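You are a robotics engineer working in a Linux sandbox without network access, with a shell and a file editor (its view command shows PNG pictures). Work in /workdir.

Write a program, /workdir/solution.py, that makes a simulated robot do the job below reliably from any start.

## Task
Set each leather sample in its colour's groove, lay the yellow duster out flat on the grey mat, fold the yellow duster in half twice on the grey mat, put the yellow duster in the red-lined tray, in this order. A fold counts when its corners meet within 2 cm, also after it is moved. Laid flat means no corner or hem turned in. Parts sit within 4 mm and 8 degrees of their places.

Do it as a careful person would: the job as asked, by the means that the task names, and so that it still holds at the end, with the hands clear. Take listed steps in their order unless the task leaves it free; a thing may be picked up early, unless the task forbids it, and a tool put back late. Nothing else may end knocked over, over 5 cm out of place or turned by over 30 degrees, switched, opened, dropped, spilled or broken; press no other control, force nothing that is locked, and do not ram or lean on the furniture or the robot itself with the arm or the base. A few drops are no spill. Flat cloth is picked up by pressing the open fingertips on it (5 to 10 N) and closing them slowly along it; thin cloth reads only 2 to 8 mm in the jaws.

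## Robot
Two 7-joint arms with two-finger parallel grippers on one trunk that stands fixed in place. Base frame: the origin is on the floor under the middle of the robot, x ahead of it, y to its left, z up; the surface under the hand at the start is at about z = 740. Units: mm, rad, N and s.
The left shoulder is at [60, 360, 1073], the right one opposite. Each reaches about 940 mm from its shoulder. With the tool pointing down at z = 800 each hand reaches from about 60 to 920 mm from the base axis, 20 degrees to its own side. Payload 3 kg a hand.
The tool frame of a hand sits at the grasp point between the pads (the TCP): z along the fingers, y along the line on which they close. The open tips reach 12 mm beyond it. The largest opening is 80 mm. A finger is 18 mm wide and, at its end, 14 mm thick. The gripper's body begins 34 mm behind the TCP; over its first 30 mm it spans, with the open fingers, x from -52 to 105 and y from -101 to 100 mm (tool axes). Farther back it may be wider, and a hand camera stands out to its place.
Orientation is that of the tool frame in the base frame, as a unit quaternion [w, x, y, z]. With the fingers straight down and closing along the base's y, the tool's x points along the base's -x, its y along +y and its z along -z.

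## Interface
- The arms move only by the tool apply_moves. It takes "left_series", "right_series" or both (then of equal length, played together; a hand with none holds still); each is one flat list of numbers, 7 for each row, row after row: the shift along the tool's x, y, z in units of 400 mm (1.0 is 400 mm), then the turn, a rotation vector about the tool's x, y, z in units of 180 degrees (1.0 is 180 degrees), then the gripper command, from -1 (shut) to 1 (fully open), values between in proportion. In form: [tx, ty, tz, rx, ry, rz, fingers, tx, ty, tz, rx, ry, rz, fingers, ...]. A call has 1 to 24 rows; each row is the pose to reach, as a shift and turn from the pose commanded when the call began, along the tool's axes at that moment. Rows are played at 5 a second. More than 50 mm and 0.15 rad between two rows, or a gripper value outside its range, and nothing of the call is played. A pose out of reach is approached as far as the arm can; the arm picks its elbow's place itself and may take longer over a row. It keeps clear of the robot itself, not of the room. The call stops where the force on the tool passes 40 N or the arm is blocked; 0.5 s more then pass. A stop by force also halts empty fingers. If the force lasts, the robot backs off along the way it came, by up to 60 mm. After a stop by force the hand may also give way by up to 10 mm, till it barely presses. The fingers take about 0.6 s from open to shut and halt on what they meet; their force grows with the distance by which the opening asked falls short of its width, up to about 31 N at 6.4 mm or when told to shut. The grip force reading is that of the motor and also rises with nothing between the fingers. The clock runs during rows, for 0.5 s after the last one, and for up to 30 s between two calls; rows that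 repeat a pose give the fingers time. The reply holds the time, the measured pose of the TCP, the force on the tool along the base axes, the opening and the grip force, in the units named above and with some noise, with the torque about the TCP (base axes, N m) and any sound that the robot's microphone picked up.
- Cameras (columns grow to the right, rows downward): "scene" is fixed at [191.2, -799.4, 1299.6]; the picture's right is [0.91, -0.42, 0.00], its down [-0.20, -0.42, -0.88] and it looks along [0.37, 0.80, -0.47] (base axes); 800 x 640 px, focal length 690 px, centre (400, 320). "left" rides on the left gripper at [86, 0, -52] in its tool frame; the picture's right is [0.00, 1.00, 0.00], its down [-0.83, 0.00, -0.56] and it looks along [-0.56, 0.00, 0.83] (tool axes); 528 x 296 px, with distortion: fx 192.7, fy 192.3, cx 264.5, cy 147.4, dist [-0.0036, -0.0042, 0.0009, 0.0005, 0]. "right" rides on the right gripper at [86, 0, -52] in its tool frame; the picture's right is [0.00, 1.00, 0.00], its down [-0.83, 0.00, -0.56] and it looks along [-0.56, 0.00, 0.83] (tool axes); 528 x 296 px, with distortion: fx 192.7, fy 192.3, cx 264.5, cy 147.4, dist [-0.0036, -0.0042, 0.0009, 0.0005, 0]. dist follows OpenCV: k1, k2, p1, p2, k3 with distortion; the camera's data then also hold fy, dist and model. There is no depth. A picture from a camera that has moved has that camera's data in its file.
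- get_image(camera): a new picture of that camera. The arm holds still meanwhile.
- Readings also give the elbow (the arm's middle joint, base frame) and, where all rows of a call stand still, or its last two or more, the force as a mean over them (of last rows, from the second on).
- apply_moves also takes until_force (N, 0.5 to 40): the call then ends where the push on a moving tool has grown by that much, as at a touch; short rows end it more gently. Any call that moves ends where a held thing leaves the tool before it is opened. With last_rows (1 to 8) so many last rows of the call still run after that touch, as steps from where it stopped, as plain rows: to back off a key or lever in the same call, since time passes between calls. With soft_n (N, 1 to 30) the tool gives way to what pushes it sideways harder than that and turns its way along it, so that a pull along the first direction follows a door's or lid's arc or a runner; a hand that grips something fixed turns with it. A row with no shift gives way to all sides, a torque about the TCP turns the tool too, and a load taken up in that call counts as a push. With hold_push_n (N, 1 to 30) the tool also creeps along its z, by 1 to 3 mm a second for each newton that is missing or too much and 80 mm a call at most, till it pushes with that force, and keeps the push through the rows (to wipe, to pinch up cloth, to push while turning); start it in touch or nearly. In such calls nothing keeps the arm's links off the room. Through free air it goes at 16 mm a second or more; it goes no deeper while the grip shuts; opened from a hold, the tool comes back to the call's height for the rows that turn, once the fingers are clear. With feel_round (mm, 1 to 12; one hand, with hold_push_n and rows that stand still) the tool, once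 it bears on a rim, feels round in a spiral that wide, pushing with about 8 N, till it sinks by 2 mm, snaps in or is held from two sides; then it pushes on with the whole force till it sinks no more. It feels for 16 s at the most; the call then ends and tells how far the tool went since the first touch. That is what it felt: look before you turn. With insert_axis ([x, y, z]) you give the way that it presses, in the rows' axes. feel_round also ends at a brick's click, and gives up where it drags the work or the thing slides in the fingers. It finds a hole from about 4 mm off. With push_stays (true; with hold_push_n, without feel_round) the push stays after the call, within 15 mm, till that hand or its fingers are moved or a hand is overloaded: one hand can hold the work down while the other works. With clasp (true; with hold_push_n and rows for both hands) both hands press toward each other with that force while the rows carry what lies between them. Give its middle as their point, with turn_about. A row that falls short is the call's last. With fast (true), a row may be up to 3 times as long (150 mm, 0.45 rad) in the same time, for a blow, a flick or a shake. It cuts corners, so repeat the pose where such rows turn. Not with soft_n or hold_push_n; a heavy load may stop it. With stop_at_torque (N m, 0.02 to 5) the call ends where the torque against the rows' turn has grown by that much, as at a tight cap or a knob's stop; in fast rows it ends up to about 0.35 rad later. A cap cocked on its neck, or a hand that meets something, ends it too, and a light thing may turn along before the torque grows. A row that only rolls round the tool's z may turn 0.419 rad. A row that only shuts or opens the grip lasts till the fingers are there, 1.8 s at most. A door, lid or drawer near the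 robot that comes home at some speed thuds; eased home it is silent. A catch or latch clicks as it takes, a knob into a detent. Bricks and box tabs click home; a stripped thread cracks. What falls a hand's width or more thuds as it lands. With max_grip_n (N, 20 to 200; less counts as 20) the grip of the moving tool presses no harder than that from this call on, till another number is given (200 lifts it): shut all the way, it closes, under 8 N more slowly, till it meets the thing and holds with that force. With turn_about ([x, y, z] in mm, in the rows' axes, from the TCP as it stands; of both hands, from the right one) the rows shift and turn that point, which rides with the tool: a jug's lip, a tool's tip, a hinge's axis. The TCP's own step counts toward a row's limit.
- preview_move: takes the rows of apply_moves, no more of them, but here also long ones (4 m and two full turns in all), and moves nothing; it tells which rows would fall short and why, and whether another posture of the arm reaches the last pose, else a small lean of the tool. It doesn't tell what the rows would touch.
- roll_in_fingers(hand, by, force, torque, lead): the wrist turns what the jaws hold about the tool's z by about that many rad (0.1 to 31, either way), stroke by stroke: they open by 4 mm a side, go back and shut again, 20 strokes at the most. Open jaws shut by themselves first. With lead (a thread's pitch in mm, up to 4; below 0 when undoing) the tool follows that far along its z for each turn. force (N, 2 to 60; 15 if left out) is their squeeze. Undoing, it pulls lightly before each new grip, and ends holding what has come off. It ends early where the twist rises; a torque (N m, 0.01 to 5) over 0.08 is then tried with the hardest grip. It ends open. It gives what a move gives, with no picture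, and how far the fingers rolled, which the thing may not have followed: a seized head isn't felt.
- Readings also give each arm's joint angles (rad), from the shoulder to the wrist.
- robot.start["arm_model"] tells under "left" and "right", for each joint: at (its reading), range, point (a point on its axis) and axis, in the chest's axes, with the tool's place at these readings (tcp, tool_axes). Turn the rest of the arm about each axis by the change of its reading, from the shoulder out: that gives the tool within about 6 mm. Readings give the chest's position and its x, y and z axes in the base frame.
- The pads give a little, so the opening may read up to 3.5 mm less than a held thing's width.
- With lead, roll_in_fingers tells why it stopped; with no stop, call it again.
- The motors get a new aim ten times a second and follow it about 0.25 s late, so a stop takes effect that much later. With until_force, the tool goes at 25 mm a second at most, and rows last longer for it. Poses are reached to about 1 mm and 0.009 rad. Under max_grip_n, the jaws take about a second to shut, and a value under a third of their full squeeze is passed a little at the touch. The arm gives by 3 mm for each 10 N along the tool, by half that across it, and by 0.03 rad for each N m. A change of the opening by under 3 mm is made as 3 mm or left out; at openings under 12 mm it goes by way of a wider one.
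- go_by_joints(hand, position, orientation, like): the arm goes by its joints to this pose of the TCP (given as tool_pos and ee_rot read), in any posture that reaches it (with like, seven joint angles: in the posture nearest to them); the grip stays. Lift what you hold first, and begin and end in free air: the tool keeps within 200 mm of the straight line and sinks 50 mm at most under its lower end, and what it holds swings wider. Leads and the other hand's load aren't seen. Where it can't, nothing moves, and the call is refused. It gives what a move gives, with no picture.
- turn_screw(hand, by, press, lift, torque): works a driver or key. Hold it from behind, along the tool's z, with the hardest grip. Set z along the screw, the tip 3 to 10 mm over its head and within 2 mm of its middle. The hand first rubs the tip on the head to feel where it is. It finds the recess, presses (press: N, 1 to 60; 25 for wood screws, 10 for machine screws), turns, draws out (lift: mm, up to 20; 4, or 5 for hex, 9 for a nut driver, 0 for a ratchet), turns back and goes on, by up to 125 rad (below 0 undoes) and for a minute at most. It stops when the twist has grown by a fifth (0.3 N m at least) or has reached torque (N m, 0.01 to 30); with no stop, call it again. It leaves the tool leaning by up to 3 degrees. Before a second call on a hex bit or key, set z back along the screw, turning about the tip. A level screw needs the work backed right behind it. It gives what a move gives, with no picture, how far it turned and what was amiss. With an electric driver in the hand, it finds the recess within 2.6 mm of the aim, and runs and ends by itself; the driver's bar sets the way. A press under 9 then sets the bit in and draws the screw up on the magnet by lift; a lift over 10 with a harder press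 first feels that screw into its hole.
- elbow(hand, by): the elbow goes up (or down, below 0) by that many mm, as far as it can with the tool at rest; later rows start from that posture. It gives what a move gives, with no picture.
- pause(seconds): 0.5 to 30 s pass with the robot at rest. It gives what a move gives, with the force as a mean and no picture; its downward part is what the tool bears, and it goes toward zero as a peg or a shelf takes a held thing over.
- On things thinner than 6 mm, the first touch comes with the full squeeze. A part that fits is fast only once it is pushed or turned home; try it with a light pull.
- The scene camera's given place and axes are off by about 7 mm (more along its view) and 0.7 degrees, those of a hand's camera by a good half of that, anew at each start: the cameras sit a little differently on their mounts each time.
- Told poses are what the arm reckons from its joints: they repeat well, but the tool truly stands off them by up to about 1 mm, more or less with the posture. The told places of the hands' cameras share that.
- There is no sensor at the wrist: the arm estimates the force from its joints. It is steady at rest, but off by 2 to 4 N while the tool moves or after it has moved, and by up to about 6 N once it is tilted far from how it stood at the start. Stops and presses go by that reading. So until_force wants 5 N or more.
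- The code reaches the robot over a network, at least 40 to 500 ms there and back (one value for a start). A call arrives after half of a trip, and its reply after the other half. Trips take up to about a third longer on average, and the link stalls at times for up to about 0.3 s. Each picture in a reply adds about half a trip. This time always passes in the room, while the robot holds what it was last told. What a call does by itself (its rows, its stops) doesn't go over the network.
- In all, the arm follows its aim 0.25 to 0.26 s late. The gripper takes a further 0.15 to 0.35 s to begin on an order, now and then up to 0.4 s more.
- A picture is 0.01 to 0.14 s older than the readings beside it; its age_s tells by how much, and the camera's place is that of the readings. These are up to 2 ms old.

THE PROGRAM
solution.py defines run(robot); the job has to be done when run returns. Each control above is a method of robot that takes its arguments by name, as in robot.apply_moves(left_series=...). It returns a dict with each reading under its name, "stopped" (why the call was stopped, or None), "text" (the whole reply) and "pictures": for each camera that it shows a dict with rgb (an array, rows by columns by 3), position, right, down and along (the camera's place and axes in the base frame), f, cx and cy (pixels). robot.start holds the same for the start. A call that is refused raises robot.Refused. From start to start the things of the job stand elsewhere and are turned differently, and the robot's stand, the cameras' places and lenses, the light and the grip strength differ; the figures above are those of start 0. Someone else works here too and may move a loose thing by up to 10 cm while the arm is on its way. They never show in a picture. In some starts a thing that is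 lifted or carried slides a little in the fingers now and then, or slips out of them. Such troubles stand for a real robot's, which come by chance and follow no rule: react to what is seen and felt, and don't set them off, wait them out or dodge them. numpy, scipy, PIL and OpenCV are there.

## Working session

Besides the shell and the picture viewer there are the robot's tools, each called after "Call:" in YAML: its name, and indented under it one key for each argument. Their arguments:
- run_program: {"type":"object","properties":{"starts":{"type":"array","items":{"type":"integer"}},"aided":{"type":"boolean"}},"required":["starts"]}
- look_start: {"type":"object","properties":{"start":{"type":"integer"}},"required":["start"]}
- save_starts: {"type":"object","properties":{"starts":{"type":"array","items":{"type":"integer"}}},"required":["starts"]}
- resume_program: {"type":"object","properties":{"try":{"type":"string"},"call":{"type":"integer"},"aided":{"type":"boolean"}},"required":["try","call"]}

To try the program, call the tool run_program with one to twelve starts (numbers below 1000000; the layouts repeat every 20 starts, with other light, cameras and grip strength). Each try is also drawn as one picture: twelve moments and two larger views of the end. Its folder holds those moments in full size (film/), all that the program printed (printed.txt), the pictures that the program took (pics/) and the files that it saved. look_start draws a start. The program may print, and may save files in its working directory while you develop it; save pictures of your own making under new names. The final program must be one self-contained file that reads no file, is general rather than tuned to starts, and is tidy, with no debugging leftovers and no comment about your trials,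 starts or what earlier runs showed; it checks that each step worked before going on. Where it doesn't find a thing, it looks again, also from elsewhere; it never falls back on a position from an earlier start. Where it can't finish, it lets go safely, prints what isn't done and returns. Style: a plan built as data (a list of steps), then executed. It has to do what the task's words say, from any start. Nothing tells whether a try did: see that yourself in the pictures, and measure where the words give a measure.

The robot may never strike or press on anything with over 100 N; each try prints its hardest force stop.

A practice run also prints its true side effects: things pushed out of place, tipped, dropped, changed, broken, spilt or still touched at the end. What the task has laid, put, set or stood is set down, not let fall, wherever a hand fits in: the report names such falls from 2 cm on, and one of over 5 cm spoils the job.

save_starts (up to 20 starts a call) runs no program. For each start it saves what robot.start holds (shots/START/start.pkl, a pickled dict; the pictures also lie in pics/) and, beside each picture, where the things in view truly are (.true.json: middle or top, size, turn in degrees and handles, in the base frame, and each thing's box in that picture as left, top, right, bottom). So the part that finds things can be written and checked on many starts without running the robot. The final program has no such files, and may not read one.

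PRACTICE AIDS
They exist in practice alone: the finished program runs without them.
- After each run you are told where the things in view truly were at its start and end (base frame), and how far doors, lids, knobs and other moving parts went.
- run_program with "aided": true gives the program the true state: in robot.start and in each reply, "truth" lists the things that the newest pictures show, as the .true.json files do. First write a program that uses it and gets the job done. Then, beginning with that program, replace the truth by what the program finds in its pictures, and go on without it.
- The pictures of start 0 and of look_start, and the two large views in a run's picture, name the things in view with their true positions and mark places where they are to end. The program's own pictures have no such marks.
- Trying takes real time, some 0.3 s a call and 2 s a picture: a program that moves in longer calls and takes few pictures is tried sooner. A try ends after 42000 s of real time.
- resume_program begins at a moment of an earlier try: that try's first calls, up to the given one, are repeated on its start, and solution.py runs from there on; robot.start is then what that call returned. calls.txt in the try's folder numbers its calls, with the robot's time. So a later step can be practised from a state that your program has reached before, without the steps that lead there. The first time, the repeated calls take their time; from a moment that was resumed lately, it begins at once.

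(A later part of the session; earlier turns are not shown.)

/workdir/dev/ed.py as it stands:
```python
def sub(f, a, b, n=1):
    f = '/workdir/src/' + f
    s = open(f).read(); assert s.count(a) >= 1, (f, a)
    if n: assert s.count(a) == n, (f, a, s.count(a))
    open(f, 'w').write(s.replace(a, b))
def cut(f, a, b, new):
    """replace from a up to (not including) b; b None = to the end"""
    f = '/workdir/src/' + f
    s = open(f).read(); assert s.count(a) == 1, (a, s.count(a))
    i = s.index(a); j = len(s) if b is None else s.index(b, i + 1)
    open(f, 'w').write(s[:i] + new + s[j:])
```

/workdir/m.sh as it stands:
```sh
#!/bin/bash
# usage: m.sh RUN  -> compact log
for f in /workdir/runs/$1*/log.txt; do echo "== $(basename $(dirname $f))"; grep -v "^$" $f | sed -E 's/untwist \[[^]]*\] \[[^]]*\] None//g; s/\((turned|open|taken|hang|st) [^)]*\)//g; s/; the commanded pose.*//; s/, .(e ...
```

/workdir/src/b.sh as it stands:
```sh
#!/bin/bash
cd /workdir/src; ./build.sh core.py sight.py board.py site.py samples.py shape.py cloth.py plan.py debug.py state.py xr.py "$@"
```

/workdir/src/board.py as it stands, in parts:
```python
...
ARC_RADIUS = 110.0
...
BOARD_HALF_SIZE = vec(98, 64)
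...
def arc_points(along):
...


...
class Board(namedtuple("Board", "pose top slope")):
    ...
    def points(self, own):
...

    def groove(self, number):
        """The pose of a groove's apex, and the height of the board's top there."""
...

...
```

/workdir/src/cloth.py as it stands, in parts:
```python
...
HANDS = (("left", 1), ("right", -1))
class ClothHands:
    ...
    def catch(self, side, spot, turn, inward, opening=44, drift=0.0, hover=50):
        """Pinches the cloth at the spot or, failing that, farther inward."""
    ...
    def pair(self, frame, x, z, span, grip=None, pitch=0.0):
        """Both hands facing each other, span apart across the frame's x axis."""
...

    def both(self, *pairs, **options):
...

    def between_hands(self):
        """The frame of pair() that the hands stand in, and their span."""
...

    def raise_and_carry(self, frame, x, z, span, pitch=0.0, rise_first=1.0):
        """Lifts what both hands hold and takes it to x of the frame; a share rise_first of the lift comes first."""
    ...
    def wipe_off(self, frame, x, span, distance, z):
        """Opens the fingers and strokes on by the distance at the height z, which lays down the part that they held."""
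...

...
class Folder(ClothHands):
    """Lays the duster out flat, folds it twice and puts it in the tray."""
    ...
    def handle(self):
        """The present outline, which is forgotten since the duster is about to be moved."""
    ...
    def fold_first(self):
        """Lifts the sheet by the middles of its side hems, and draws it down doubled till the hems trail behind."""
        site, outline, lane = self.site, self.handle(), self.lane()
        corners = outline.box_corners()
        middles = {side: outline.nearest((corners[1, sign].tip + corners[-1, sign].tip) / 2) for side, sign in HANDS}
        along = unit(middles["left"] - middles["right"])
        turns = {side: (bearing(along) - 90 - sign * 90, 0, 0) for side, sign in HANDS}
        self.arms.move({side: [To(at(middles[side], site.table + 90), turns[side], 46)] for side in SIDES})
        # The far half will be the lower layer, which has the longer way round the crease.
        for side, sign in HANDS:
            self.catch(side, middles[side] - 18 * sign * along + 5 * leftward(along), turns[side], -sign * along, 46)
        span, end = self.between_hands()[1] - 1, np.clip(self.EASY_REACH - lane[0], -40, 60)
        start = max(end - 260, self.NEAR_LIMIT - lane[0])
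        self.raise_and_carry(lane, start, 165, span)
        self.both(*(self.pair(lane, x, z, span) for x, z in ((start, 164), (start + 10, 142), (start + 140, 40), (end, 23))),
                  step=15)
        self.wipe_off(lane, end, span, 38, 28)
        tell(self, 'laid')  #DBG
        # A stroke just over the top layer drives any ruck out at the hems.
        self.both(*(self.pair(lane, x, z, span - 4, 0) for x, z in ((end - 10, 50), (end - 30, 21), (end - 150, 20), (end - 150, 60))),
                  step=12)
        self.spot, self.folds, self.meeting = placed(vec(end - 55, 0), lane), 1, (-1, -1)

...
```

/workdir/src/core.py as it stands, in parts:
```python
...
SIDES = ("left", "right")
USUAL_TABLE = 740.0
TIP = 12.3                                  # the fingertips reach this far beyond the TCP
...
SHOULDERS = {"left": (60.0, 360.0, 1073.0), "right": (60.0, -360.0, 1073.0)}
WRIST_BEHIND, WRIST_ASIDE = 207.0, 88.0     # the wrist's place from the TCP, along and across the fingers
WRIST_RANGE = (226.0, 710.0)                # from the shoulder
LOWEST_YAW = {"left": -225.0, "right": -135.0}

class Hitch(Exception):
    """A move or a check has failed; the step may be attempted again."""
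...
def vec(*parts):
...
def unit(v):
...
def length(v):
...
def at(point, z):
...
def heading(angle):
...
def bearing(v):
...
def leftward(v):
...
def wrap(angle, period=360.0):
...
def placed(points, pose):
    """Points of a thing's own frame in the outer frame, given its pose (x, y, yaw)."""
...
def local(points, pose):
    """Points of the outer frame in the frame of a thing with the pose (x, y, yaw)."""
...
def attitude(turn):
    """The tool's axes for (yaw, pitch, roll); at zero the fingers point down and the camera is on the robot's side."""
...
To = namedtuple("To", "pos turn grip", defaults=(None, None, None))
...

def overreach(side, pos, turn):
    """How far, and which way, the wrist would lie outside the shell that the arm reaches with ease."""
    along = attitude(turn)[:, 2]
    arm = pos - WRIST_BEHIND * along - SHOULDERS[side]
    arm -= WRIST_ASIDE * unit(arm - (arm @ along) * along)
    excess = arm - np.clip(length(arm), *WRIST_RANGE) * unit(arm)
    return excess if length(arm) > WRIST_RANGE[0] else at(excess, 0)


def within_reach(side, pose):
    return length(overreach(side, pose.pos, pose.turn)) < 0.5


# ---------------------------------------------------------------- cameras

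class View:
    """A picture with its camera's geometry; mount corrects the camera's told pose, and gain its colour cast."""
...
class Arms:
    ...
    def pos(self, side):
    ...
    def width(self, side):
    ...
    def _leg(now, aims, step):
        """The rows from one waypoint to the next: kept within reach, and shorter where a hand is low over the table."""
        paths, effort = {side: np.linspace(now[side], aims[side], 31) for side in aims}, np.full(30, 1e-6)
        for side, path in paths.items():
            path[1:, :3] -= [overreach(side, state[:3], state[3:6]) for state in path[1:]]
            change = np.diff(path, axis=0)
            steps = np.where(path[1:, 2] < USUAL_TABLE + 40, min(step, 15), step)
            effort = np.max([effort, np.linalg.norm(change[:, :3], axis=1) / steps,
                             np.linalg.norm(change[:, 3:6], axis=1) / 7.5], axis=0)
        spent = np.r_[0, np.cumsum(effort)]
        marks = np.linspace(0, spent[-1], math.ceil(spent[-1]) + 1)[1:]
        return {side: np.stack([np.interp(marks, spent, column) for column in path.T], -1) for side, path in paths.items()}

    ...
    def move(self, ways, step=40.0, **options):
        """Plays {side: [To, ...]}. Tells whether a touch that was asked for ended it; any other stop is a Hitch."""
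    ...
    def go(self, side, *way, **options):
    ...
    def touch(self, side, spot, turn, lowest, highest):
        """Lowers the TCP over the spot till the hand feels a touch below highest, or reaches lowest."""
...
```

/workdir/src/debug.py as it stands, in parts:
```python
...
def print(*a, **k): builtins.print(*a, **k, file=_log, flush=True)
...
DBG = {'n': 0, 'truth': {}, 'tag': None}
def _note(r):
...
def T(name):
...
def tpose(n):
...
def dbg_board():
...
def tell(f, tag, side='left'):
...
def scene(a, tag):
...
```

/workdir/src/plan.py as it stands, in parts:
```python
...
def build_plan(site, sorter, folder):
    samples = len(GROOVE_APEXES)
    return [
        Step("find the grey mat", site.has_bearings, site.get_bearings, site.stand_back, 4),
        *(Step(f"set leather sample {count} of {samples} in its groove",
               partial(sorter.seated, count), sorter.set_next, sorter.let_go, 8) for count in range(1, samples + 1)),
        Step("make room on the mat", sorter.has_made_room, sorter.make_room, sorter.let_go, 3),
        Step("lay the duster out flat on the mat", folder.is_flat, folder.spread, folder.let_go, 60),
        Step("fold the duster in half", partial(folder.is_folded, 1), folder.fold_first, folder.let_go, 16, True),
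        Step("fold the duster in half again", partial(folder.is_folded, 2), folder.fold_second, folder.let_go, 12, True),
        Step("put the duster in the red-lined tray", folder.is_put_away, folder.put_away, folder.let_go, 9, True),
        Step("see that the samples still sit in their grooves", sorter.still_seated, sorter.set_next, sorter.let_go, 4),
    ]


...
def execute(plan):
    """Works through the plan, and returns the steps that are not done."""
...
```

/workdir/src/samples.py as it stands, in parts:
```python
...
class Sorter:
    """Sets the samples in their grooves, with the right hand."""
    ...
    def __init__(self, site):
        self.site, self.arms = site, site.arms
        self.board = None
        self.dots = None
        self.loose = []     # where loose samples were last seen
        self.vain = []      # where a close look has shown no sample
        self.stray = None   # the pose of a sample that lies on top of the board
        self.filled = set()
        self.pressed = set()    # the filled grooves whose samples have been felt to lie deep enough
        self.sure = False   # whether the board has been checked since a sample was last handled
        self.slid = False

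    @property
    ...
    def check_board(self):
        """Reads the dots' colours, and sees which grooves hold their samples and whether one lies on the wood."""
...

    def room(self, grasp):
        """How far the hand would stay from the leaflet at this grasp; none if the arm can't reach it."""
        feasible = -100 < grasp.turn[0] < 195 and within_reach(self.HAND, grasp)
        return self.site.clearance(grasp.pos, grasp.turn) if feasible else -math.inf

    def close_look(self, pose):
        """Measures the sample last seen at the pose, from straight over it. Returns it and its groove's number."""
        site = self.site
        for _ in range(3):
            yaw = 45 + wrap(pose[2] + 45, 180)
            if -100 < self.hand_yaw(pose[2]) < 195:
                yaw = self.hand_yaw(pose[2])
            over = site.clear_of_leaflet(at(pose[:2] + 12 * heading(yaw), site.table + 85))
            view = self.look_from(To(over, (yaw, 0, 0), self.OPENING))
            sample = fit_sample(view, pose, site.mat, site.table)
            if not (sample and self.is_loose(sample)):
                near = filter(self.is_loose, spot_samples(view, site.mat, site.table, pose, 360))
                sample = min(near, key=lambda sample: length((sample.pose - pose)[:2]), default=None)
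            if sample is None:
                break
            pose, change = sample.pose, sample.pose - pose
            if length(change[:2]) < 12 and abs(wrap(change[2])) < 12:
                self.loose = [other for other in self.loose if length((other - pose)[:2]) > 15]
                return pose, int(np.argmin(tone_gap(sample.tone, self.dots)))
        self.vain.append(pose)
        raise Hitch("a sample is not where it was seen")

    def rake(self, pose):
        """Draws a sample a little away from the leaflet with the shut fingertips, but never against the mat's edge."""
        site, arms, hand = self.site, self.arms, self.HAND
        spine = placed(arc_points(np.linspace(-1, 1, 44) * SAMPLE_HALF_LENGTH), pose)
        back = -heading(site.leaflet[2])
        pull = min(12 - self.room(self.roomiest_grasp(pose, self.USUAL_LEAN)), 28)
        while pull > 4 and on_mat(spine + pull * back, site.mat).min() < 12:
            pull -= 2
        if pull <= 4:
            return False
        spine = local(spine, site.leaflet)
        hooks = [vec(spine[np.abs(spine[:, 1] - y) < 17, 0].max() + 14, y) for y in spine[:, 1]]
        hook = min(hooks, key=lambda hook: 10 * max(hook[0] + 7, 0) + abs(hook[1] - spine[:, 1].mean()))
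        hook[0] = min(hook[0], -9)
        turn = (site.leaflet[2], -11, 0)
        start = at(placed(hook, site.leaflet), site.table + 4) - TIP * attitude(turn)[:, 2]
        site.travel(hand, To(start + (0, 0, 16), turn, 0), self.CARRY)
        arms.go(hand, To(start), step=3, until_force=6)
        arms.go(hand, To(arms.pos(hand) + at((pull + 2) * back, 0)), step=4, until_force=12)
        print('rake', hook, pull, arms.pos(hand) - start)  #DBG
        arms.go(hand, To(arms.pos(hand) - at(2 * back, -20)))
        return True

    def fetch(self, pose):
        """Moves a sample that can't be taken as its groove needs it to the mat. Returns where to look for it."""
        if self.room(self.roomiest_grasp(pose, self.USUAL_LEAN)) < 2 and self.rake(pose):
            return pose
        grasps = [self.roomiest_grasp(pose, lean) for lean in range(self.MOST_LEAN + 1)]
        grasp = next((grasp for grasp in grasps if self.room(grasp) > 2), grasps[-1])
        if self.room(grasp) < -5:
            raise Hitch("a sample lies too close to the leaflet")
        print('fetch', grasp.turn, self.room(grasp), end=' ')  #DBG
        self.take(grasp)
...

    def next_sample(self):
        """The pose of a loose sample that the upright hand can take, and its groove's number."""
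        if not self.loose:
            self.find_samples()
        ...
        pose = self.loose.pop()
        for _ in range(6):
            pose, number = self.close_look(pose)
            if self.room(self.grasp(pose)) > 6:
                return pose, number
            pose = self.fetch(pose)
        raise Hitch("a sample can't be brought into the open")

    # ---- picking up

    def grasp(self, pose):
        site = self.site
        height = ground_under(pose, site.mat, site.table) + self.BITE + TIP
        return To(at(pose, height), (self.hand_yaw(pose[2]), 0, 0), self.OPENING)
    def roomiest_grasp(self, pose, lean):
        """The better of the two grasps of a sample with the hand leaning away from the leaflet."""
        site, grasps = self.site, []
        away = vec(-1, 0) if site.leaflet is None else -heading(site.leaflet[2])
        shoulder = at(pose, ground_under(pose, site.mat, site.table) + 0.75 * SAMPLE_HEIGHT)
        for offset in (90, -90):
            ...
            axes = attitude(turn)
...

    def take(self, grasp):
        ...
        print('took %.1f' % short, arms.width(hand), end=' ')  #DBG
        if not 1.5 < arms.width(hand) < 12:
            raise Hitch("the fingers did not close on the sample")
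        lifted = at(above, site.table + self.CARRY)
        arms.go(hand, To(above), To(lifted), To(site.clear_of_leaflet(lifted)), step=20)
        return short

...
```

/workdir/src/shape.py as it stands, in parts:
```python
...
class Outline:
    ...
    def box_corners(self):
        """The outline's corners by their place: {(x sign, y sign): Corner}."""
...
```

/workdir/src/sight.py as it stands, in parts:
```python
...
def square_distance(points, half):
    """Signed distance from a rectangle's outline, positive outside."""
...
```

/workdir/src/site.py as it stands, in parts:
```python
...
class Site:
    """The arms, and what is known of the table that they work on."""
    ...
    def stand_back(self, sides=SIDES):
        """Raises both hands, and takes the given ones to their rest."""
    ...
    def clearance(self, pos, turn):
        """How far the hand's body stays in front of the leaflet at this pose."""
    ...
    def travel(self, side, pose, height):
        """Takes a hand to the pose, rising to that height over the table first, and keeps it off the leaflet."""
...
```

```bash
cd /workdir/src; PYTHONPATH=../dev python3 - <<'E'
from ed import *
sub('core.py','''WRIST_RANGE = (226.0, 710.0)                # from the shoulder
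''','''WRIST_RANGE = (226.0, 710.0)                # from the shoulder, with the elbow up
''')
cut('core.py','def overreach(side, pos, turn):','\n\n# ---------------------------------------------------------------- cameras','''def overreach(side, pos, turn, strained=False):
    """How far, and which way, the wrist would lie outside the shell that the arm reaches with ease.

    A strained arm gets nearer by swinging its elbow aside, which is left to work close over the table.
    """
    nearest = WRIST_RANGE[0] - strained * np.interp(pos[2] - USUAL_TABLE, (90, 130), (90, 0))
    along = attitude(turn)[:, 2]
    arm = pos - WRIST_BEHIND * along - SHOULDERS[side]
    arm -= WRIST_ASIDE * unit(arm - (arm @ along) * along)
    excess = arm - np.clip(length(arm), nearest, WRIST_RANGE[1]) * unit(arm)
    return excess if length(arm) > nearest else at(excess, 0)


def within_reach(side, pose, strained=False):
    return length(overreach(side, pose.pos, pose.turn, strained)) < 0.5
''')
sub('core.py','overreach(side, state[:3], state[3:6])','overreach(side, state[:3], state[3:6], True)')
sub('samples.py','within_reach(self.HAND, grasp)','within_reach(self.HAND, grasp, True)')
sub('samples.py','''        self.slid = False
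''','''        self.misses = 0     # how often in a row the fingers have shut on nothing
        self.slid = False
''')
sub('samples.py','''        if not 1.5 < arms.width(hand) < 12:
            raise Hitch("the fingers did not close on the sample")
''','''        if not 1.5 < arms.width(hand) < 12:
            self.misses, self.loose = self.misses + 1, []
            raise Hitch("the fingers did not close on the sample")
        self.misses = 0
''')
sub('samples.py','''        for _ in range(6):
            pose, number = self.close_look(pose)
            if self.room(self.grasp(pose)) > 6:
                return pose, number
            pose = self.fetch(pose)
''','''        for _ in range(6):
            pose, number = self.close_look(pose)
            # Where something blocks the fingers at a sample's middle, it is taken out by an end.
            along = (0, 0, 42, -42, 24, -24)[self.misses % 6]
            fingers = local(placed([(x, y) for x in (-22, 0, 22) for y in (-9, 9)], pose), self.board.pose)
            if square_distance(fingers, BOARD_HALF_SIZE).min() < 1:
                self.draw_board_from(fingers)
            elif along or self.room(self.grasp(pose)) < 6:
                pose = self.fetch(np.r_[placed(arc_points(along), pose), pose[2] - math.degrees(along / ARC_RADIUS)])
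            else:
                return pose, number
''')
sub('samples.py','''    def next_sample(self):
''','''    def draw_board_from(self, points):
        """Presses the fingertips on the board, and slides it clear of these points of its own frame."""
        site, arms, hand, board = self.site, self.arms, self.HAND, self.board
        gaps = np.abs(points).min(0) - BOARD_HALF_SIZE
        shift = placed((gaps - 6) * np.sign(points.mean(0)) * (gaps == gaps.max()), vec(0, 0, board.pose[2]))
        spot, turn, level = board.groove(3)[0], (45 + wrap(board.pose[2] + 45, 180), 0, 0), board.top + TIP
        site.travel(hand, To(at(spot, level + 16), turn, 36), self.CARRY)
        felt = arms.touch(hand, spot, turn, level - 4, level + 10) - (0, 0, 1)
        arms.go(hand, To(felt), To(felt + at(shift, 0)), To(felt + at(shift, 5)), To(felt + at(shift, 20)), step=4)
        self.check_board()
        print('drew', shift, self.board.pose - board.pose)  #DBG

    def next_sample(self):
''')
sub('plan.py','sorter.let_go, 8)','sorter.let_go, 10)')
E
cat > x31.py <<'E'
class Enough(Exception): pass
VAR = {'n': 0}
def fold_first(self):
        site, outline, lane = self.site, self.handle(), self.lane()
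        v = VAR['n'] % 3; VAR['n'] += 1; print('V%d' % v, end=' ')
        corners = outline.box_corners()
        middles = {side: outline.nearest((corners[1, sign].tip + corners[-1, sign].tip) / 2) for side, sign in HANDS}
        along = unit(middles["left"] - middles["right"])
        turns = {side: (bearing(along) - 90 - sign * 90, 0, 0) for side, sign in HANDS}
        self.arms.move({side: [To(at(middles[side], site.table + 90), turns[side], 46)] for side in SIDES})
        for side, sign in HANDS:
            self.catch(side, middles[side] - 18 * sign * along + 5 * leftward(along), turns[side], -sign * along, 46)
        span, end = self.between_hands()[1] - 1, np.clip(self.EASY_REACH - lane[0], -40, 60)
        start = max(end - 260, self.NEAR_LIMIT - lane[0])
        def sn(tag):
            scene(self.arms, '%d_%s' % (VAR['n'], tag)); fr = self.between_hands()[0]
            c = np.array(T('yellow')['own_corners'])[DBG['order']]
            print('\n  ', tag, ' '.join('%s %d,%d,%d' % (n, *local(p, fr), p[2] - 742) for n, p in zip(('B2', 'T2', 'T1', 'B1'), c)), end=' ')
        top, path = ((165, ((start, 164), (start + 10, 142), (start + 140, 40), (end, 23))),
                     (185, ((start, 170), (start + 55, 135), (start + 160, 40), (end, 23))),
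                     (165, ((start, 164), (start + 10, 142), (start + 140, 40), (end, 23))))[v]
        self.raise_and_carry(lane, start, top, span)
        sn('a')
        if v < 2:
            self.both(*(self.pair(lane, x, z, span) for x, z in path[:2]), step=15); sn('b')
            self.both(self.pair(lane, *(np.array(path[1]) + path[2]) / 2, span), step=15); sn('c')
            path = path[2:]
        self.both(*(self.pair(lane, x, z, span) for x, z in path), step=15); sn('d')
        self.wipe_off(lane, end, span, 38, 28)
        tell(self, 'laid'); scene(self.arms, '%d_e' % VAR['n'])
        self.both(*(self.pair(lane, x, z, span - 4, 0) for x, z in ((end - 10, 50), (end - 30, 21), (end - 150, 20), (end - 150, 60))),
                  step=12)
        self.spot, self.folds, self.meeting = placed(vec(end - 55, 0), lane), 1, (-1, -1)
Folder.fold_first = fold_first
def run(robot):
  try:
    _note(robot.start); pickle.dump(robot.start['pictures']['scene']['position'], open('scene.pos', 'wb'))
    site = Site(robot); fo = Folder(site); so = Sorter(site)
    _sp = fo.spread
    def spread():
        if site.arms.reading['time_s'] > 700 or VAR['n'] >= 3: raise Enough()
        _sp()
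    fo.spread = spread
    plan = build_plan(site, so, fo)
    if execute(plan[:1]): return
    so.check_board()
    if site.mat[0] < 490 and site.mat[1] > -70:
        print('UNDONE' if execute(plan[1:9]) else 'DONE', site.arms.reading['time_s']); dbg_board(); site.stand_back(); return
    execute(plan[8:9])
    while 1:
        execute(plan[9:11]); fo.spread()
  except Enough: pass
  except Exception as e: print(traceback.format_exc()[-400:])
  print(round(_time.time() - _T0))
E
./b.sh x31.py
```

```text
built
```

Call:
run_program:
  starts: [67,69,73,66,57,51]
  aided: true

```text
start 67: the program ran to its end; ended at 481 s after 210 calls; force stops 0; side effects: none; picture: runs/128_start67/film.png
truly, at the start (base frame, mm): grooved sample board middle [369.0, -308.0, 746.0], turned -90.0 degrees; tan leather sample middle [618.0, -331.0, 745.0], turned -99.0 degrees; black leather sample middle [506.0, -332.0, 745.0], turned -90.0 degrees; red leather sample middle [610.0, -214.0, 746.0], turned 174.0 degrees; teal leather sample middle [507.0, -218.0, 745.0], turned -106.0 degrees; brown studded leather sample middle [278.0, -276.0, 745.0], turned -1.0 degrees; silver glitter leather sample middle [496.0, -293.0, 745.0], turned -78.0 degrees; pink glitter leather sample middle [563.0, -394.0, 745.0], turned 97.0 degrees; yellow duster middle [630.0, 337.0, 755.0], its own corners [[705.0, 374.0, 741.0], [728.0, 296.0, 748.0], [556.0, 352.0, 741.0], [573.0, 405.0, 741.0]], 28% lying open; grey mat top [467.0, 10.0, 742.0], turned 90.0 degrees; cloth tray top [377.0, 334.0, 744.0], turned -91.0 degrees; red-lined tray middle [377.0, 334.0, 752.0], turned -91.0 degrees; sample leaflet middle [805.0, -232.0, 873.0], turned -86.0 degrees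; folded teal t-shirt middle [422.0, -552.0, 771.0], turned -89.0 degrees; folded teal t-shirt middle [425.0, -548.0, 750.0], turned -91.0 degrees
truly, at the end (base frame, mm): grooved sample board middle [370.0, -307.0, 746.0], turned -89.0 degrees; tan leather sample middle [369.0, -232.0, 753.0], turned -90.0 degrees; black leather sample middle [369.0, -257.0, 753.0], turned -89.0 degrees; red leather sample middle [368.0, -283.0, 753.0], turned -89.0 degrees; teal leather sample middle [369.0, -308.0, 753.0], turned -89.0 degrees; brown studded leather sample middle [278.0, -276.0, 745.0], turned -1.0 degrees; silver glitter leather sample middle [371.0, -357.0, 753.0], turned -90.0 degrees; pink glitter leather sample middle [372.0, -382.0, 753.0], turned -90.0 degrees; yellow duster middle [630.0, 337.0, 755.0], its own corners [[705.0, 374.0, 741.0], [728.0, 296.0, 748.0], [556.0, 352.0, 741.0], [573.0, 405.0, 741.0]], 28% lying open; grey mat top [467.0, 10.0, 742.0], turned 90.0 degrees; cloth tray top [377.0, 334.0, 744.0], turned -91.0 degrees; folded teal t-shirt middle [422.0, -552.0, 771.0], turned -89.0 degrees; folded teal t-shirt middle [425.0, -548.0, 750.0], turned -91.0 degrees; red-lined tray middle [377.0, 334.0, 752.0], turned -91.0 degrees; blue-lined tray middle [632.0, -555.0, 750.0], turned -90.0 degrees; pink tin middle [407.0, -755.0, 755.0], turned -90.0 degrees

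start 69: the program ran to its end; ended at 297 s after 176 calls; force stops 0; side effects: none; picture: runs/128_start69/film.png
truly, at the start (base frame, mm): grooved sample board middle [339.0, -302.0, 746.0], turned -90.0 degrees; tan leather sample middle [605.0, -315.0, 745.0], turned 170.0 degrees; black leather sample middle [500.0, -313.0, 745.0], turned -101.0 degrees; red leather sample middle [660.0, -298.0, 745.0], turned 10.0 degrees; teal leather sample middle [484.0, -214.0, 745.0], turned -92.0 degrees; brown studded leather sample middle [465.0, -356.0, 745.0], turned -91.0 degrees; silver glitter leather sample middle [471.0, -261.0, 745.0], turned -76.0 degrees; pink glitter leather sample middle [598.0, -196.0, 746.0], turned 76.0 degrees; yellow duster middle [642.0, 346.0, 756.0], its own corners [[724.0, 390.0, 741.0], [744.0, 319.0, 747.0], [533.0, 359.0, 741.0], [657.0, 443.0, 743.0]], 29% lying open; grey mat top [467.0, 10.0, 742.0], turned 90.0 degrees; cloth tray top [387.0, 308.0, 744.0], turned -91.0 degrees; red-lined tray middle [387.0, 308.0, 752.0], turned -91.0 degrees; sample leaflet middle [822.0, -164.0, 873.0], turned -93.0 degrees
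truly, at the end (base frame, mm): grooved sample board middle [339.0, -302.0, 746.0], turned -90.0 degrees; tan leather sample middle [340.0, -227.0, 753.0], turned -91.0 degrees; black leather sample middle [339.0, -251.0, 753.0], turned -90.0 degrees; red leather sample middle [339.0, -277.0, 753.0], turned -89.0 degrees; teal leather sample middle [338.0, -302.0, 753.0], turned -90.0 degrees; brown studded leather sample middle [339.0, -327.0, 753.0], turned -89.0 degrees; silver glitter leather sample middle [339.0, -352.0, 753.0], turned -90.0 degrees; pink glitter leather sample middle [339.0, -377.0, 753.0], turned -90.0 degrees; yellow duster middle [642.0, 346.0, 756.0], its own corners [[724.0, 390.0, 741.0], [744.0, 319.0, 747.0], [533.0, 359.0, 741.0], [657.0, 443.0, 743.0]], 29% lying open; grey mat top [467.0, 10.0, 742.0], turned 90.0 degrees; cloth tray top [387.0, 308.0, 744.0], turned -91.0 degrees; folded teal t-shirt middle [423.0, -552.0, 771.0], turned -89.0 degrees; folded teal t-shirt middle [426.0, -548.0, 750.0], turned -91.0 degrees; red-lined tray middle [387.0, 308.0, 752.0], turned -91.0 degrees; blue-lined tray middle [632.0, -555.0, 750.0], turned -90.0 degrees; pink tin middle [407.0, -755.0, 755.0], turned -90.0 degrees

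start 73: the program ran to its end; ended at 342 s after 188 calls; force stops 0; side effects: none; picture: runs/128_start73/film.png
truly, at the start (base frame, mm): grooved sample board middle [350.0, -280.0, 748.0], turned 75.0 degrees; tan leather sample middle [614.0, -340.0, 745.0], turned -93.0 degrees; black leather sample middle [512.0, -381.0, 745.0], turned -87.0 degrees; red leather sample middle [638.0, -387.0, 745.0], turned -76.0 degrees; teal leather sample middle [519.0, -248.0, 747.0], turned 5.0 degrees; brown studded leather sample middle [637.0, -441.0, 745.0], turned -74.0 degrees; silver glitter leather sample middle [499.0, -322.0, 745.0], turned -89.0 degrees; pink glitter leather sample middle [606.0, -272.0, 745.0], turned 128.0 degrees; yellow duster middle [657.0, 306.0, 757.0], its own corners [[749.0, 354.0, 741.0], [752.0, 270.0, 741.0], [562.0, 304.0, 742.0], [643.0, 391.0, 741.0]], 26% lying open; grey mat top [467.0, -40.0, 742.0], turned 90.0 degrees; cloth tray top [369.0, 273.0, 744.0], turned -94.0 degrees; sample leaflet middle [813.0, -261.0, 873.0], turned -88.0 degrees; folded teal t-shirt middle [423.0, -602.0, 771.0], turned -89.0 degrees; folded teal t-shirt middle [426.0, -598.0, 750.0], turned -91.0 degrees; blue-lined tray middle [632.0, -605.0, 750.0], turned -90.0 degrees; red-lined tray middle [369.0, 273.0, 752.0], turned -94.0 degrees
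truly, at the end (base frame, mm): grooved sample board middle [351.0, -290.0, 748.0], turned 76.0 degrees; tan leather sample middle [333.0, -363.0, 753.0], turned 76.0 degrees; black leather sample middle [340.0, -338.0, 754.0], turned 76.0 degrees; red leather sample middle [345.0, -314.0, 754.0], turned 77.0 degrees; teal leather sample middle [350.0, -290.0, 754.0], turned 75.0 degrees; brown studded leather sample middle [358.0, -265.0, 755.0], turned 77.0 degrees; silver glitter leather sample middle [364.0, -241.0, 755.0], turned 76.0 degrees; pink glitter leather sample middle [371.0, -217.0, 755.0], turned 77.0 degrees; yellow duster middle [657.0, 306.0, 757.0], its own corners [[749.0, 354.0, 741.0], [752.0, 270.0, 741.0], [562.0, 304.0, 742.0], [643.0, 391.0, 741.0]], 26% lying open; grey mat top [467.0, -40.0, 742.0], turned 90.0 degrees; cloth tray top [369.0, 273.0, 744.0], turned -94.0 degrees; folded teal t-shirt middle [423.0, -602.0, 771.0], turned -89.0 degrees; folded teal t-shirt middle [426.0, -598.0, 750.0], turned -91.0 degrees; red-lined tray middle [369.0, 273.0, 752.0], turned -94.0 degrees; blue-lined tray middle [632.0, -605.0, 750.0], turned -90.0 degrees; pink tin middle [407.0, -805.0, 755.0], turned -90.0 degrees

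start 66: the program ran to its end; ended at 719 s after 308 calls; force stops 1, the hardest at 50 N; side effects: none; picture: runs/128_start66/film.png
truly, at the start (base frame, mm): grooved sample board middle [345.0, -317.0, 748.0], turned -80.0 degrees; tan leather sample middle [697.0, -302.0, 745.0], turned 176.0 degrees; black leather sample middle [543.0, -418.0, 745.0], turned -80.0 degrees; red leather sample middle [642.0, -485.0, 745.0], turned -106.0 degrees; teal leather sample middle [505.0, -327.0, 745.0], turned -99.0 degrees; brown studded leather sample middle [439.0, -485.0, 745.0], turned -79.0 degrees; silver glitter leather sample middle [499.0, -376.0, 745.0], turned -85.0 degrees; pink glitter leather sample middle [604.0, -336.0, 745.0], turned -35.0 degrees; yellow duster middle [638.0, 241.0, 757.0], its own corners [[724.0, 275.0, 741.0], [723.0, 190.0, 741.0], [563.0, 280.0, 741.0], [645.0, 333.0, 741.0]], 22% lying open; grey mat top [467.0, -90.0, 742.0], turned 90.0 degrees; cloth tray top [387.0, 206.0, 744.0], turned -91.0 degrees; folded teal t-shirt middle [423.0, -652.0, 771.0], turned -89.0 degrees; folded teal t-shirt middle [426.0, -648.0, 750.0], turned -91.0 degrees; red-lined tray middle [387.0, 206.0, 752.0], turned -91.0 degrees; blue-lined tray middle [632.0, -655.0, 750.0], turned -90.0 degrees; sample leaflet middle [816.0, -305.0, 873.0], turned -90.0 degrees
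truly, at the end (base frame, mm): grooved sample board middle [344.0, -335.0, 748.0], turned -82.0 degrees; tan leather sample middle [697.0, -302.0, 745.0], turned 176.0 degrees; black leather sample middle [543.0, -418.0, 745.0], turned -80.0 degrees; red leather sample middle [642.0, -485.0, 745.0], turned -106.0 degrees; teal leather sample middle [505.0, -327.0, 745.0], turned -99.0 degrees; brown studded leather sample middle [439.0, -485.0, 745.0], turned -79.0 degrees; silver glitter leather sample middle [499.0, -376.0, 745.0], turned -85.0 degrees; pink glitter leather sample middle [604.0, -336.0, 745.0], turned -35.0 degrees; yellow duster middle [496.0, -72.0, 743.0], its own corners [[355.0, 74.0, 743.0], [366.0, -221.0, 743.0], [570.0, -219.0, 743.0], [561.0, 76.0, 751.0]], 85% lying open; grey mat top [467.0, -90.0, 742.0], turned 90.0 degrees; cloth tray top [387.0, 206.0, 744.0], turned -91.0 degrees; folded teal t-shirt middle [423.0, -652.0, 771.0], turned -89.0 degrees; folded teal t-shirt middle [426.0, -648.0, 750.0], turned -91.0 degrees; blue-lined tray middle [632.0, -655.0, 750.0], turned -90.0 degrees; pink tin middle [407.0, -855.0, 755.0], turned -90.0 degrees

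start 57: the program ran to its end; ended at 711 s after 279 calls; force stops 0; side effects: none; picture: runs/128_start57/film.png
truly, at the start (base frame, mm): grooved sample board middle [455.0, -207.0, 748.0], turned 109.0 degrees; tan leather sample middle [721.0, -305.0, 745.0], turned -86.0 degrees; black leather sample middle [648.0, -363.0, 745.0], turned 3.0 degrees; red leather sample middle [727.0, -351.0, 745.0], turned -96.0 degrees; teal leather sample middle [716.0, -422.0, 745.0], turned -35.0 degrees; brown studded leather sample middle [557.0, -373.0, 745.0], turned -47.0 degrees; silver glitter leather sample middle [623.0, -258.0, 745.0], turned -69.0 degrees; pink glitter leather sample middle [785.0, -119.0, 745.0], turned 3.0 degrees; yellow duster middle [738.0, 325.0, 758.0], its own corners [[808.0, 362.0, 741.0], [824.0, 292.0, 745.0], [664.0, 362.0, 741.0], [753.0, 414.0, 741.0]], 22% lying open; grey mat top [567.0, 10.0, 742.0], turned 90.0 degrees; cloth tray top [481.0, 327.0, 744.0], turned -85.0 degrees; red-lined tray middle [481.0, 327.0, 752.0], turned -85.0 degrees; folded teal t-shirt middle [523.0, -552.0, 771.0], turned -89.0 degrees; folded teal t-shirt middle [526.0, -548.0, 750.0], turned -91.0 degrees
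truly, at the end (base frame, mm): grooved sample board middle [452.0, -239.0, 748.0], turned 105.0 degrees; tan leather sample middle [721.0, -305.0, 745.0], turned -86.0 degrees; black leather sample middle [648.0, -363.0, 745.0], turned 3.0 degrees; red leather sample middle [727.0, -351.0, 745.0], turned -96.0 degrees; teal leather sample middle [716.0, -422.0, 745.0], turned -35.0 degrees; brown studded leather sample middle [557.0, -373.0, 745.0], turned -47.0 degrees; silver glitter leather sample middle [623.0, -258.0, 745.0], turned -69.0 degrees; pink glitter leather sample middle [785.0, -119.0, 745.0], turned 3.0 degrees; yellow duster middle [567.0, 25.0, 744.0], its own corners [[432.0, -127.0, 746.0], [421.0, 167.0, 743.0], [700.0, 171.0, 757.0], [643.0, -108.0, 750.0]], 89% lying open; grey mat top [567.0, 10.0, 742.0], turned 90.0 degrees; cloth tray top [481.0, 327.0, 744.0], turned -85.0 degrees; folded teal t-shirt middle [523.0, -552.0, 771.0], turned -89.0 degrees; folded teal t-shirt middle [526.0, -548.0, 750.0], turned -91.0 degrees; pink tin middle [507.0, -755.0, 755.0], turned -90.0 degrees; blue-lined tray middle [732.0, -555.0, 750.0], turned -90.0 degrees

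start 51: the program ran to its end; ended at 743 s after 343 calls; force stops 1, the hardest at 67 N; side effects: none; picture: runs/128_start51/film.png
truly, at the start (base frame, mm): grooved sample board middle [393.0, -356.0, 746.0], turned -93.0 degrees; tan leather sample middle [653.0, -246.0, 747.0], turned 10.0 degrees; black leather sample middle [545.0, -410.0, 745.0], turned -144.0 degrees; red leather sample middle [683.0, -371.0, 745.0], turned 88.0 degrees; teal leather sample middle [573.0, -249.0, 746.0], turned -123.0 degrees; brown studded leather sample middle [655.0, -443.0, 745.0], turned -78.0 degrees; silver glitter leather sample middle [602.0, -327.0, 745.0], turned -103.0 degrees; pink glitter leather sample middle [742.0, -276.0, 745.0], turned 170.0 degrees; yellow duster middle [680.0, 304.0, 756.0], its own corners [[787.0, 345.0, 741.0], [780.0, 276.0, 757.0], [591.0, 284.0, 741.0], [663.0, 391.0, 742.0]], 27% lying open; grey mat top [517.0, -40.0, 742.0], turned 90.0 degrees; cloth tray top [418.0, 291.0, 744.0], turned -90.0 degrees; red-lined tray middle [418.0, 291.0, 752.0], turned -90.0 degrees; folded teal t-shirt middle [473.0, -602.0, 771.0], turned -89.0 degrees; folded teal t-shirt middle [476.0, -598.0, 750.0], turned -91.0 degrees
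truly, at the end (base frame, mm): grooved sample board middle [393.0, -356.0, 746.0], turned -93.0 degrees; tan leather sample middle [654.0, -257.0, 746.0], turned 8.0 degrees; black leather sample middle [545.0, -410.0, 745.0], turned -144.0 degrees; red leather sample middle [683.0, -371.0, 745.0], turned 88.0 degrees; teal leather sample middle [573.0, -249.0, 746.0], turned -123.0 degrees; brown studded leather sample middle [655.0, -443.0, 745.0], turned -78.0 degrees; silver glitter leather sample middle [602.0, -327.0, 745.0], turned -103.0 degrees; pink glitter leather sample middle [742.0, -276.0, 745.0], turned 170.0 degrees; yellow duster middle [539.0, -39.0, 744.0], its own corners [[649.0, -180.0, 745.0], [640.0, 99.0, 747.0], [396.0, 111.0, 743.0], [399.0, -185.0, 743.0]], 89% lying open; grey mat top [517.0, -40.0, 742.0], turned 90.0 degrees; cloth tray top [418.0, 291.0, 744.0], turned -90.0 degrees; folded teal t-shirt middle [473.0, -602.0, 771.0], turned -89.0 degrees; folded teal t-shirt middle [476.0, -598.0, 750.0], turned -91.0 degrees; blue-lined tray middle [682.0, -605.0, 750.0], turned -90.0 degrees; pink tin middle [457.0, -805.0, 755.0], turned -90.0 degrees
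```

```bash
cd /workdir; grep -v "^$" runs/128_start67/log.txt | cut -c1-330 | tail -32 | head -22; ./m.sh 128_start66 | grep -v "^spread\|^FORCE"| cut -c1-250;  ./m.sh 128_start5 | grep -v "^spread\|^FORCE" | cut -c1-250
```

```text
Could not set leather sample 7 of 7 in its groove yet: an arm can't follow the way
>> set_next: untwist [1.665, 1.185, -1.805, 2.244, 0.895, 1.827, -0.63] [0.29, -0.105, -0.12, 2.339, 0.058, 1.306, 0.145] None seen 1 2 [ 709.52 -235.55    4.5 ]
SHORT [('right', array([ 275., -266.,  825.,   89.,    0.,    0.,   16.]), array([ 295., -267.,  830.]), [2.517, 1.15, -1.499, 3.033, 1.569, 1.133, -1.984])] right hand out of reach, approached as far as the arm can: row 13 (row 13: joint 4 at its end (1 is at the shoulder); short by 21.0 mm and 0.07 rad) right joints allow a tu
STOP 356.1 ['go:313', 'travel:865', 'look_from:904', 'close_look:1004'] an arm can't follow the way
Could not set leather sample 7 of 7 in its groove yet: an arm can't follow the way
>> set_next: untwist [1.665, 1.162, -1.799, 2.246, 0.883, 1.813, -0.621] [0.339, -0.103, -0.169, 2.334, 0.051, 1.309, 0.152] None seen 1 2 [ 709.52 -235.55    4.5 ]
SHORT [('right', array([ 276., -266.,  825.,   89.,    0.,    0.,   16.]), array([ 295., -267.,  831.]), [2.515, 1.154, -1.503, 3.035, 1.576, 1.138, -1.993])] right hand out of reach, approached as far as the arm can: row 13 (row 13: joint 4 at its end (1 is at the shoulder); short by 21.0 mm and 0.07 rad) right joints allow a t
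STOP 376.0 ['go:313', 'travel:865', 'look_from:904', 'close_look:1004'] an arm can't follow the way
Could not set leather sample 7 of 7 in its groove yet: an arm can't follow the way
>> set_next: untwist [1.663, 1.178, -1.799, 2.243, 0.885, 1.822, -0.623] [0.304, -0.103, -0.134, 2.335, 0.056, 1.309, 0.148] None seen 1 2 [ 709.52 -235.55    4.5 ]
SHORT [('right', array([ 276., -266.,  825.,   89.,    0.,    0.,   16.]), array([ 295., -268.,  832.]), [2.52, 1.189, -1.503, 3.035, 1.573, 1.175, -1.984])] right hand out of reach, approached as far as the arm can: row 13 (row 13: joint 4 at its end (1 is at the shoulder); short by 21.0 mm and 0.07 rad) right joints allow a tu
STOP 395.7 ['go:313', 'travel:865', 'look_from:904', 'close_look:1004'] an arm can't follow the way
Could not set leather sample 7 of 7 in its groove yet: an arm can't follow the way
>> set_next: untwist [1.653, 1.197, -1.803, 2.239, 0.901, 1.84, -0.637] [0.272, -0.105, -0.106, 2.337, 0.061, 1.306, 0.147] None seen 1 2 [ 709.52 -235.55    4.5 ]
SHORT [('right', array([ 276., -266.,  825.,   89.,    0.,    0.,   16.]), array([ 295., -266.,  831.]), [2.515, 1.159, -1.503, 3.032, 1.567, 1.148, -1.99])] right hand out of reach, approached as far as the arm can: row 13 (row 13: joint 4 at its end (1 is at the shoulder); short by 20.0 mm and 0.07 rad) right joints allow a tu
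STOP 415.8 ['go:313', 'travel:865', 'look_from:904', 'close_look:1004'] an arm can't follow the way
Could not set leather sample 7 of 7 in its groove yet: an arm can't follow the way
>> set_next: untwist [1.669, 1.176, -1.805, 2.248, 0.888, 1.819, -0.627] [0.288, -0.106, -0.122, 2.339, 0.059, 1.306, 0.143] None seen 1 2 [ 709.52 -235.55    4.5 ]
SHORT [('right', array([ 276., -266.,  825.,   89.,    0.,    0.,   16.]), array([ 296., -267.,  832.]), [2.517, 1.168, -1.506, 3.033, 1.576, 1.155, -1.993])] right hand out of reach, approached as far as the arm can: row 13 (row 13: joint 4 at its end (1 is at the shoulder); short by 21.0 mm and 0.07 rad) right joints allow a t
STOP 435.4 ['go:313', 'travel:865', 'look_from:904', 'close_look:1004'] an arm can't follow the way
Could not set leather sample 7 of 7 in its groove yet: an arm can't follow the way
>> set_next: untwist [1.658, 1.187, -1.801, 2.241, 0.892, 1.833, -0.632] [0.283, -0.105, -0.115, 2.337, 0.056, 1.304, 0.147] None seen 1 2 [ 709.52 -235.55    4.5 ]
== 128_start66
get_bearings: left [] 754.4 right [] 754.5 check [] stray 0.08
make_room: check [] stray 0.10
slid [ -1.56 -18.45 -1.52] -0.45858109844431283
w2.0 span 213>251 [25 0.95 291x298 k2 d7] [26 0.96 295x298 k-2 d8] [27 0.97 298x299 k2 d4] [28 0.97 298x297 k1 d4] 
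fold_first: V0 w2.3 w2.0 
 a B2 17,145,20 T2 -13,137,18 T1 18,-150,22 B1 20,-142,19 
 b B2 11,144,1 T2 -21,139,1 T1 2,-151,2 B1 16,-138,1 
 c B2 -50,142,1 T2 -79,139,16 T1 -65,-151,2 B1 -48,-140,1 
 d B2 -130,148,1 T2 -131,143,12 T1 -131,-152,1 B1 -130,-147,1 (laid T2 -2,-5,11 T1 -1,-5,0) [30 0.49 151x302 r0 d7 T2 -2,-5,10 T1 -1,-5,0] s0,0 o 0 s0,0 o 0  w2.0 w2.3 span 256>264 [33 0.83] 
fold_first: V1 w2.3 w2.0 
 a B2 19,150,42 T2 -9,143,37 T1 16,-148,41 B1 23,-140,47 
 b B2 -1,147,1 T2 -31,144,0 T1 -12,-149,1 B1 -5,-140,5 
 c B2 -50,145,1 T2 -83,142,11 T1 -70,-150,4 B1 -55,-139,0 
 d B2 -130,152,1 T2 -132,147,8 T1 -132,-150,1 B1 -130,-144,1 (laid T2 -2,-5,7 T1 -2,-6,0) [38 0.49 150x303 r0 d3 T2 -2,-5,7 T1 -2,-6,0] s0,0 o 0 s0,0 o 0  w2.3 w2.0 span 258>263 [41 0.83] 
== 128_start51
get_bearings: left [] 754.1 right [] 754.6 check [] stray 0.02
fold_first: V0 w2.0 w2.0 
 a B2 23,151,20 T2 16,140,22 T1 -2,-149,16 B1 19,-142,21 
 b B2 8,152,2 T2 -1,141,2 T1 -5,-151,0 B1 12,-140,1 
 c B2 -63,152,1 T2 -71,141,-1 T1 -80,-145,7 B1 -51,-140,1 
 d B2 -129,152,1 T2 -130,142,3 T1 -131,-151,5 B1 -130,-144,1 (laid T2 -1,-11,2 T1 -1,-7,5) [26 0.49 148x304 r0 d3 T2 -1,-11,2 T1 -1,-7,5] s0,0 o 0 s0,8 o 0  w2.3 w2.3 span 259>264 [29 0.83] 
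fold_first: V1 w2.3 w2.0 
 a B2 27,147,42 T2 23,144,42 T1 14,-150,37 B1 28,-144,46 
 b B2 -7,150,1 T2 -13,145,3 T1 -20,-151,1 B1 -7,-142,1 
 c B2 -54,147,1 T2 -64,143,4 T1 -70,-150,6 B1 -59,-144,1 
 d B2 -129,150,1 T2 -132,146,1 T1 -133,-151,2 B1 -131,-145,1 (laid T2 -3,-4,0 T1 -2,-6,1) [34 0.49 149x300 r0 d4 T2 -2,-4,0 T1 -2,-6,1] s0,0 o 0 s0,0 o 0  w2.3 w2.3 span 257>264 [37 0.83] 
w2.7 span 266>265 [41 0.87] 
== 128_start57
get_bearings: left [] 754.2 right [] 753.8 check [] stray 0.07
make_room: check [] stray 0.07
slid [ -2.46 -32.09 -4.27] 0.6056164942394844
fold_first: V0 w2.0 w2.3 
 a B2 20,134,9 T2 5,153,36 T1 -18,-133,22 B1 8,-150,19 
 b B2 21,134,-13 T2 6,153,13 T1 -14,-134,-1 B1 9,-150,-3 
 c B2 -27,135,-49 T2 -43,155,-27 T1 -67,-133,-37 B1 -40,-152,-42 
 d B2 -146,137,1 T2 -115,154,1 T1 -126,-136,16 B1 -128,-152,8 (laid T2 31,17,0 T1 1,16,8) [33 0.51 161x313 r8 d14 T2 31,17,0 T1 1,16,8] s14,13 o 0 
```

```bash
cd /workdir/src; PYTHONPATH=../dev python3 - <<'E'
from ed import *
sub('core.py','(90, 130), (90, 0))','(90, 130), (45, 0))')
sub('core.py','''def within_reach(side, pose, strained=False):
    return length(overreach(side, pose.pos, pose.turn, strained)) < 0.5''','''def within_reach(side, pose):
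    return length(overreach(side, pose.pos, pose.turn)) < 0.5''')
cut('samples.py','    def room(self, grasp):','    def close_look','''    def room(self, grasp):
        """How far the hand would stay from the leaflet at this grasp; little or none if the arm has to strain for it."""
        if not -100 < grasp.turn[0] < 195:
            return -math.inf
        strain = length(overreach(self.HAND, grasp.pos, grasp.turn))
        return min(self.site.clearance(grasp.pos, grasp.turn), 15 - strain / 2)

''')
sub('samples.py','''        pull = min(12 - self.room(self.roomiest_grasp(pose, self.USUAL_LEAN)), 28)
''','')
sub('samples.py','def rake(self, pose):','def rake(self, pose, pull):')
sub('samples.py','''        if self.room(self.roomiest_grasp(pose, self.USUAL_LEAN)) < 2 and self.rake(pose):
''','''        gap = self.site.clearance(*self.roomiest_grasp(pose, self.USUAL_LEAN)[:2])
        if gap < 2 and self.rake(pose, min(12 - gap, 28)):
''')
sub('samples.py','raise Hitch("a sample lies too close to the leaflet")','raise Hitch("the hand has no room to take a sample")')
sub('samples.py','''with the hand leaning away from the leaflet."""
        site, grasps = self.site, []
        away = vec(-1, 0) if site.leaflet is None else -heading(site.leaflet[2])
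''','''with the hand leaning away from the leaflet or the shoulder."""
        site, grasps, outward = self.site, [], pose[:2] - SHOULDERS[self.HAND][:2]
        away = unit(outward) if length(outward) < 330 else -heading(0 if site.leaflet is None else site.leaflet[2])
''')
sub('cloth.py','self.raise_and_carry(lane, start, 165, span)','self.raise_and_carry(lane, start, 175, span)')
sub('cloth.py','''        self.both(*(self.pair(lane, x, z, span) for x, z in ((start, 164), (start + 10, 142), (start + 140, 40), (end, 23))),
                  step=15)
''','''        landing = ((start, 170), (start + 55, 135), (start + 160, 40), (end, 23))
        self.both(*(self.pair(lane, x, z, span) for x, z in landing), step=15)
''')
sub('plan.py','folder.let_go, 60)','folder.let_go, 120)')
sub('plan.py','folder.let_go, 16, True','folder.let_go, 45, True')
sub('plan.py','folder.let_go, 12, True','folder.let_go, 20, True')
sub('plan.py','folder.let_go, 9, True','folder.let_go, 12, True')
E
cat > x32.py <<'E'
def run(robot):
  try:
    _note(robot.start)
    site = Site(robot); fo = Folder(site); so = Sorter(site)
    _cl = so.close_look
    first = {}
    def close_look(pose):
        for n in range(7):
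            if n not in first and tpose(n) is not None: first[n] = tpose(n)
        r = _cl(pose); t = tpose(r[1])
        if length((t - first.get(r[1], t))[:2]) > 5: print('MOVED', (t - first[r[1]]).round(), end=' ')
        return r
    so.close_look = close_look
    plan = build_plan(site, so, fo)
    print('UNDONE' if execute(plan[:9]) else 'DONE', site.arms.reading['time_s']); dbg_board(); site.stand_back()
  except Exception as e: print(traceback.format_exc()[-400:])
  print(round(_time.time() - _T0))
E
./b.sh x32.py
```

```text
built
```

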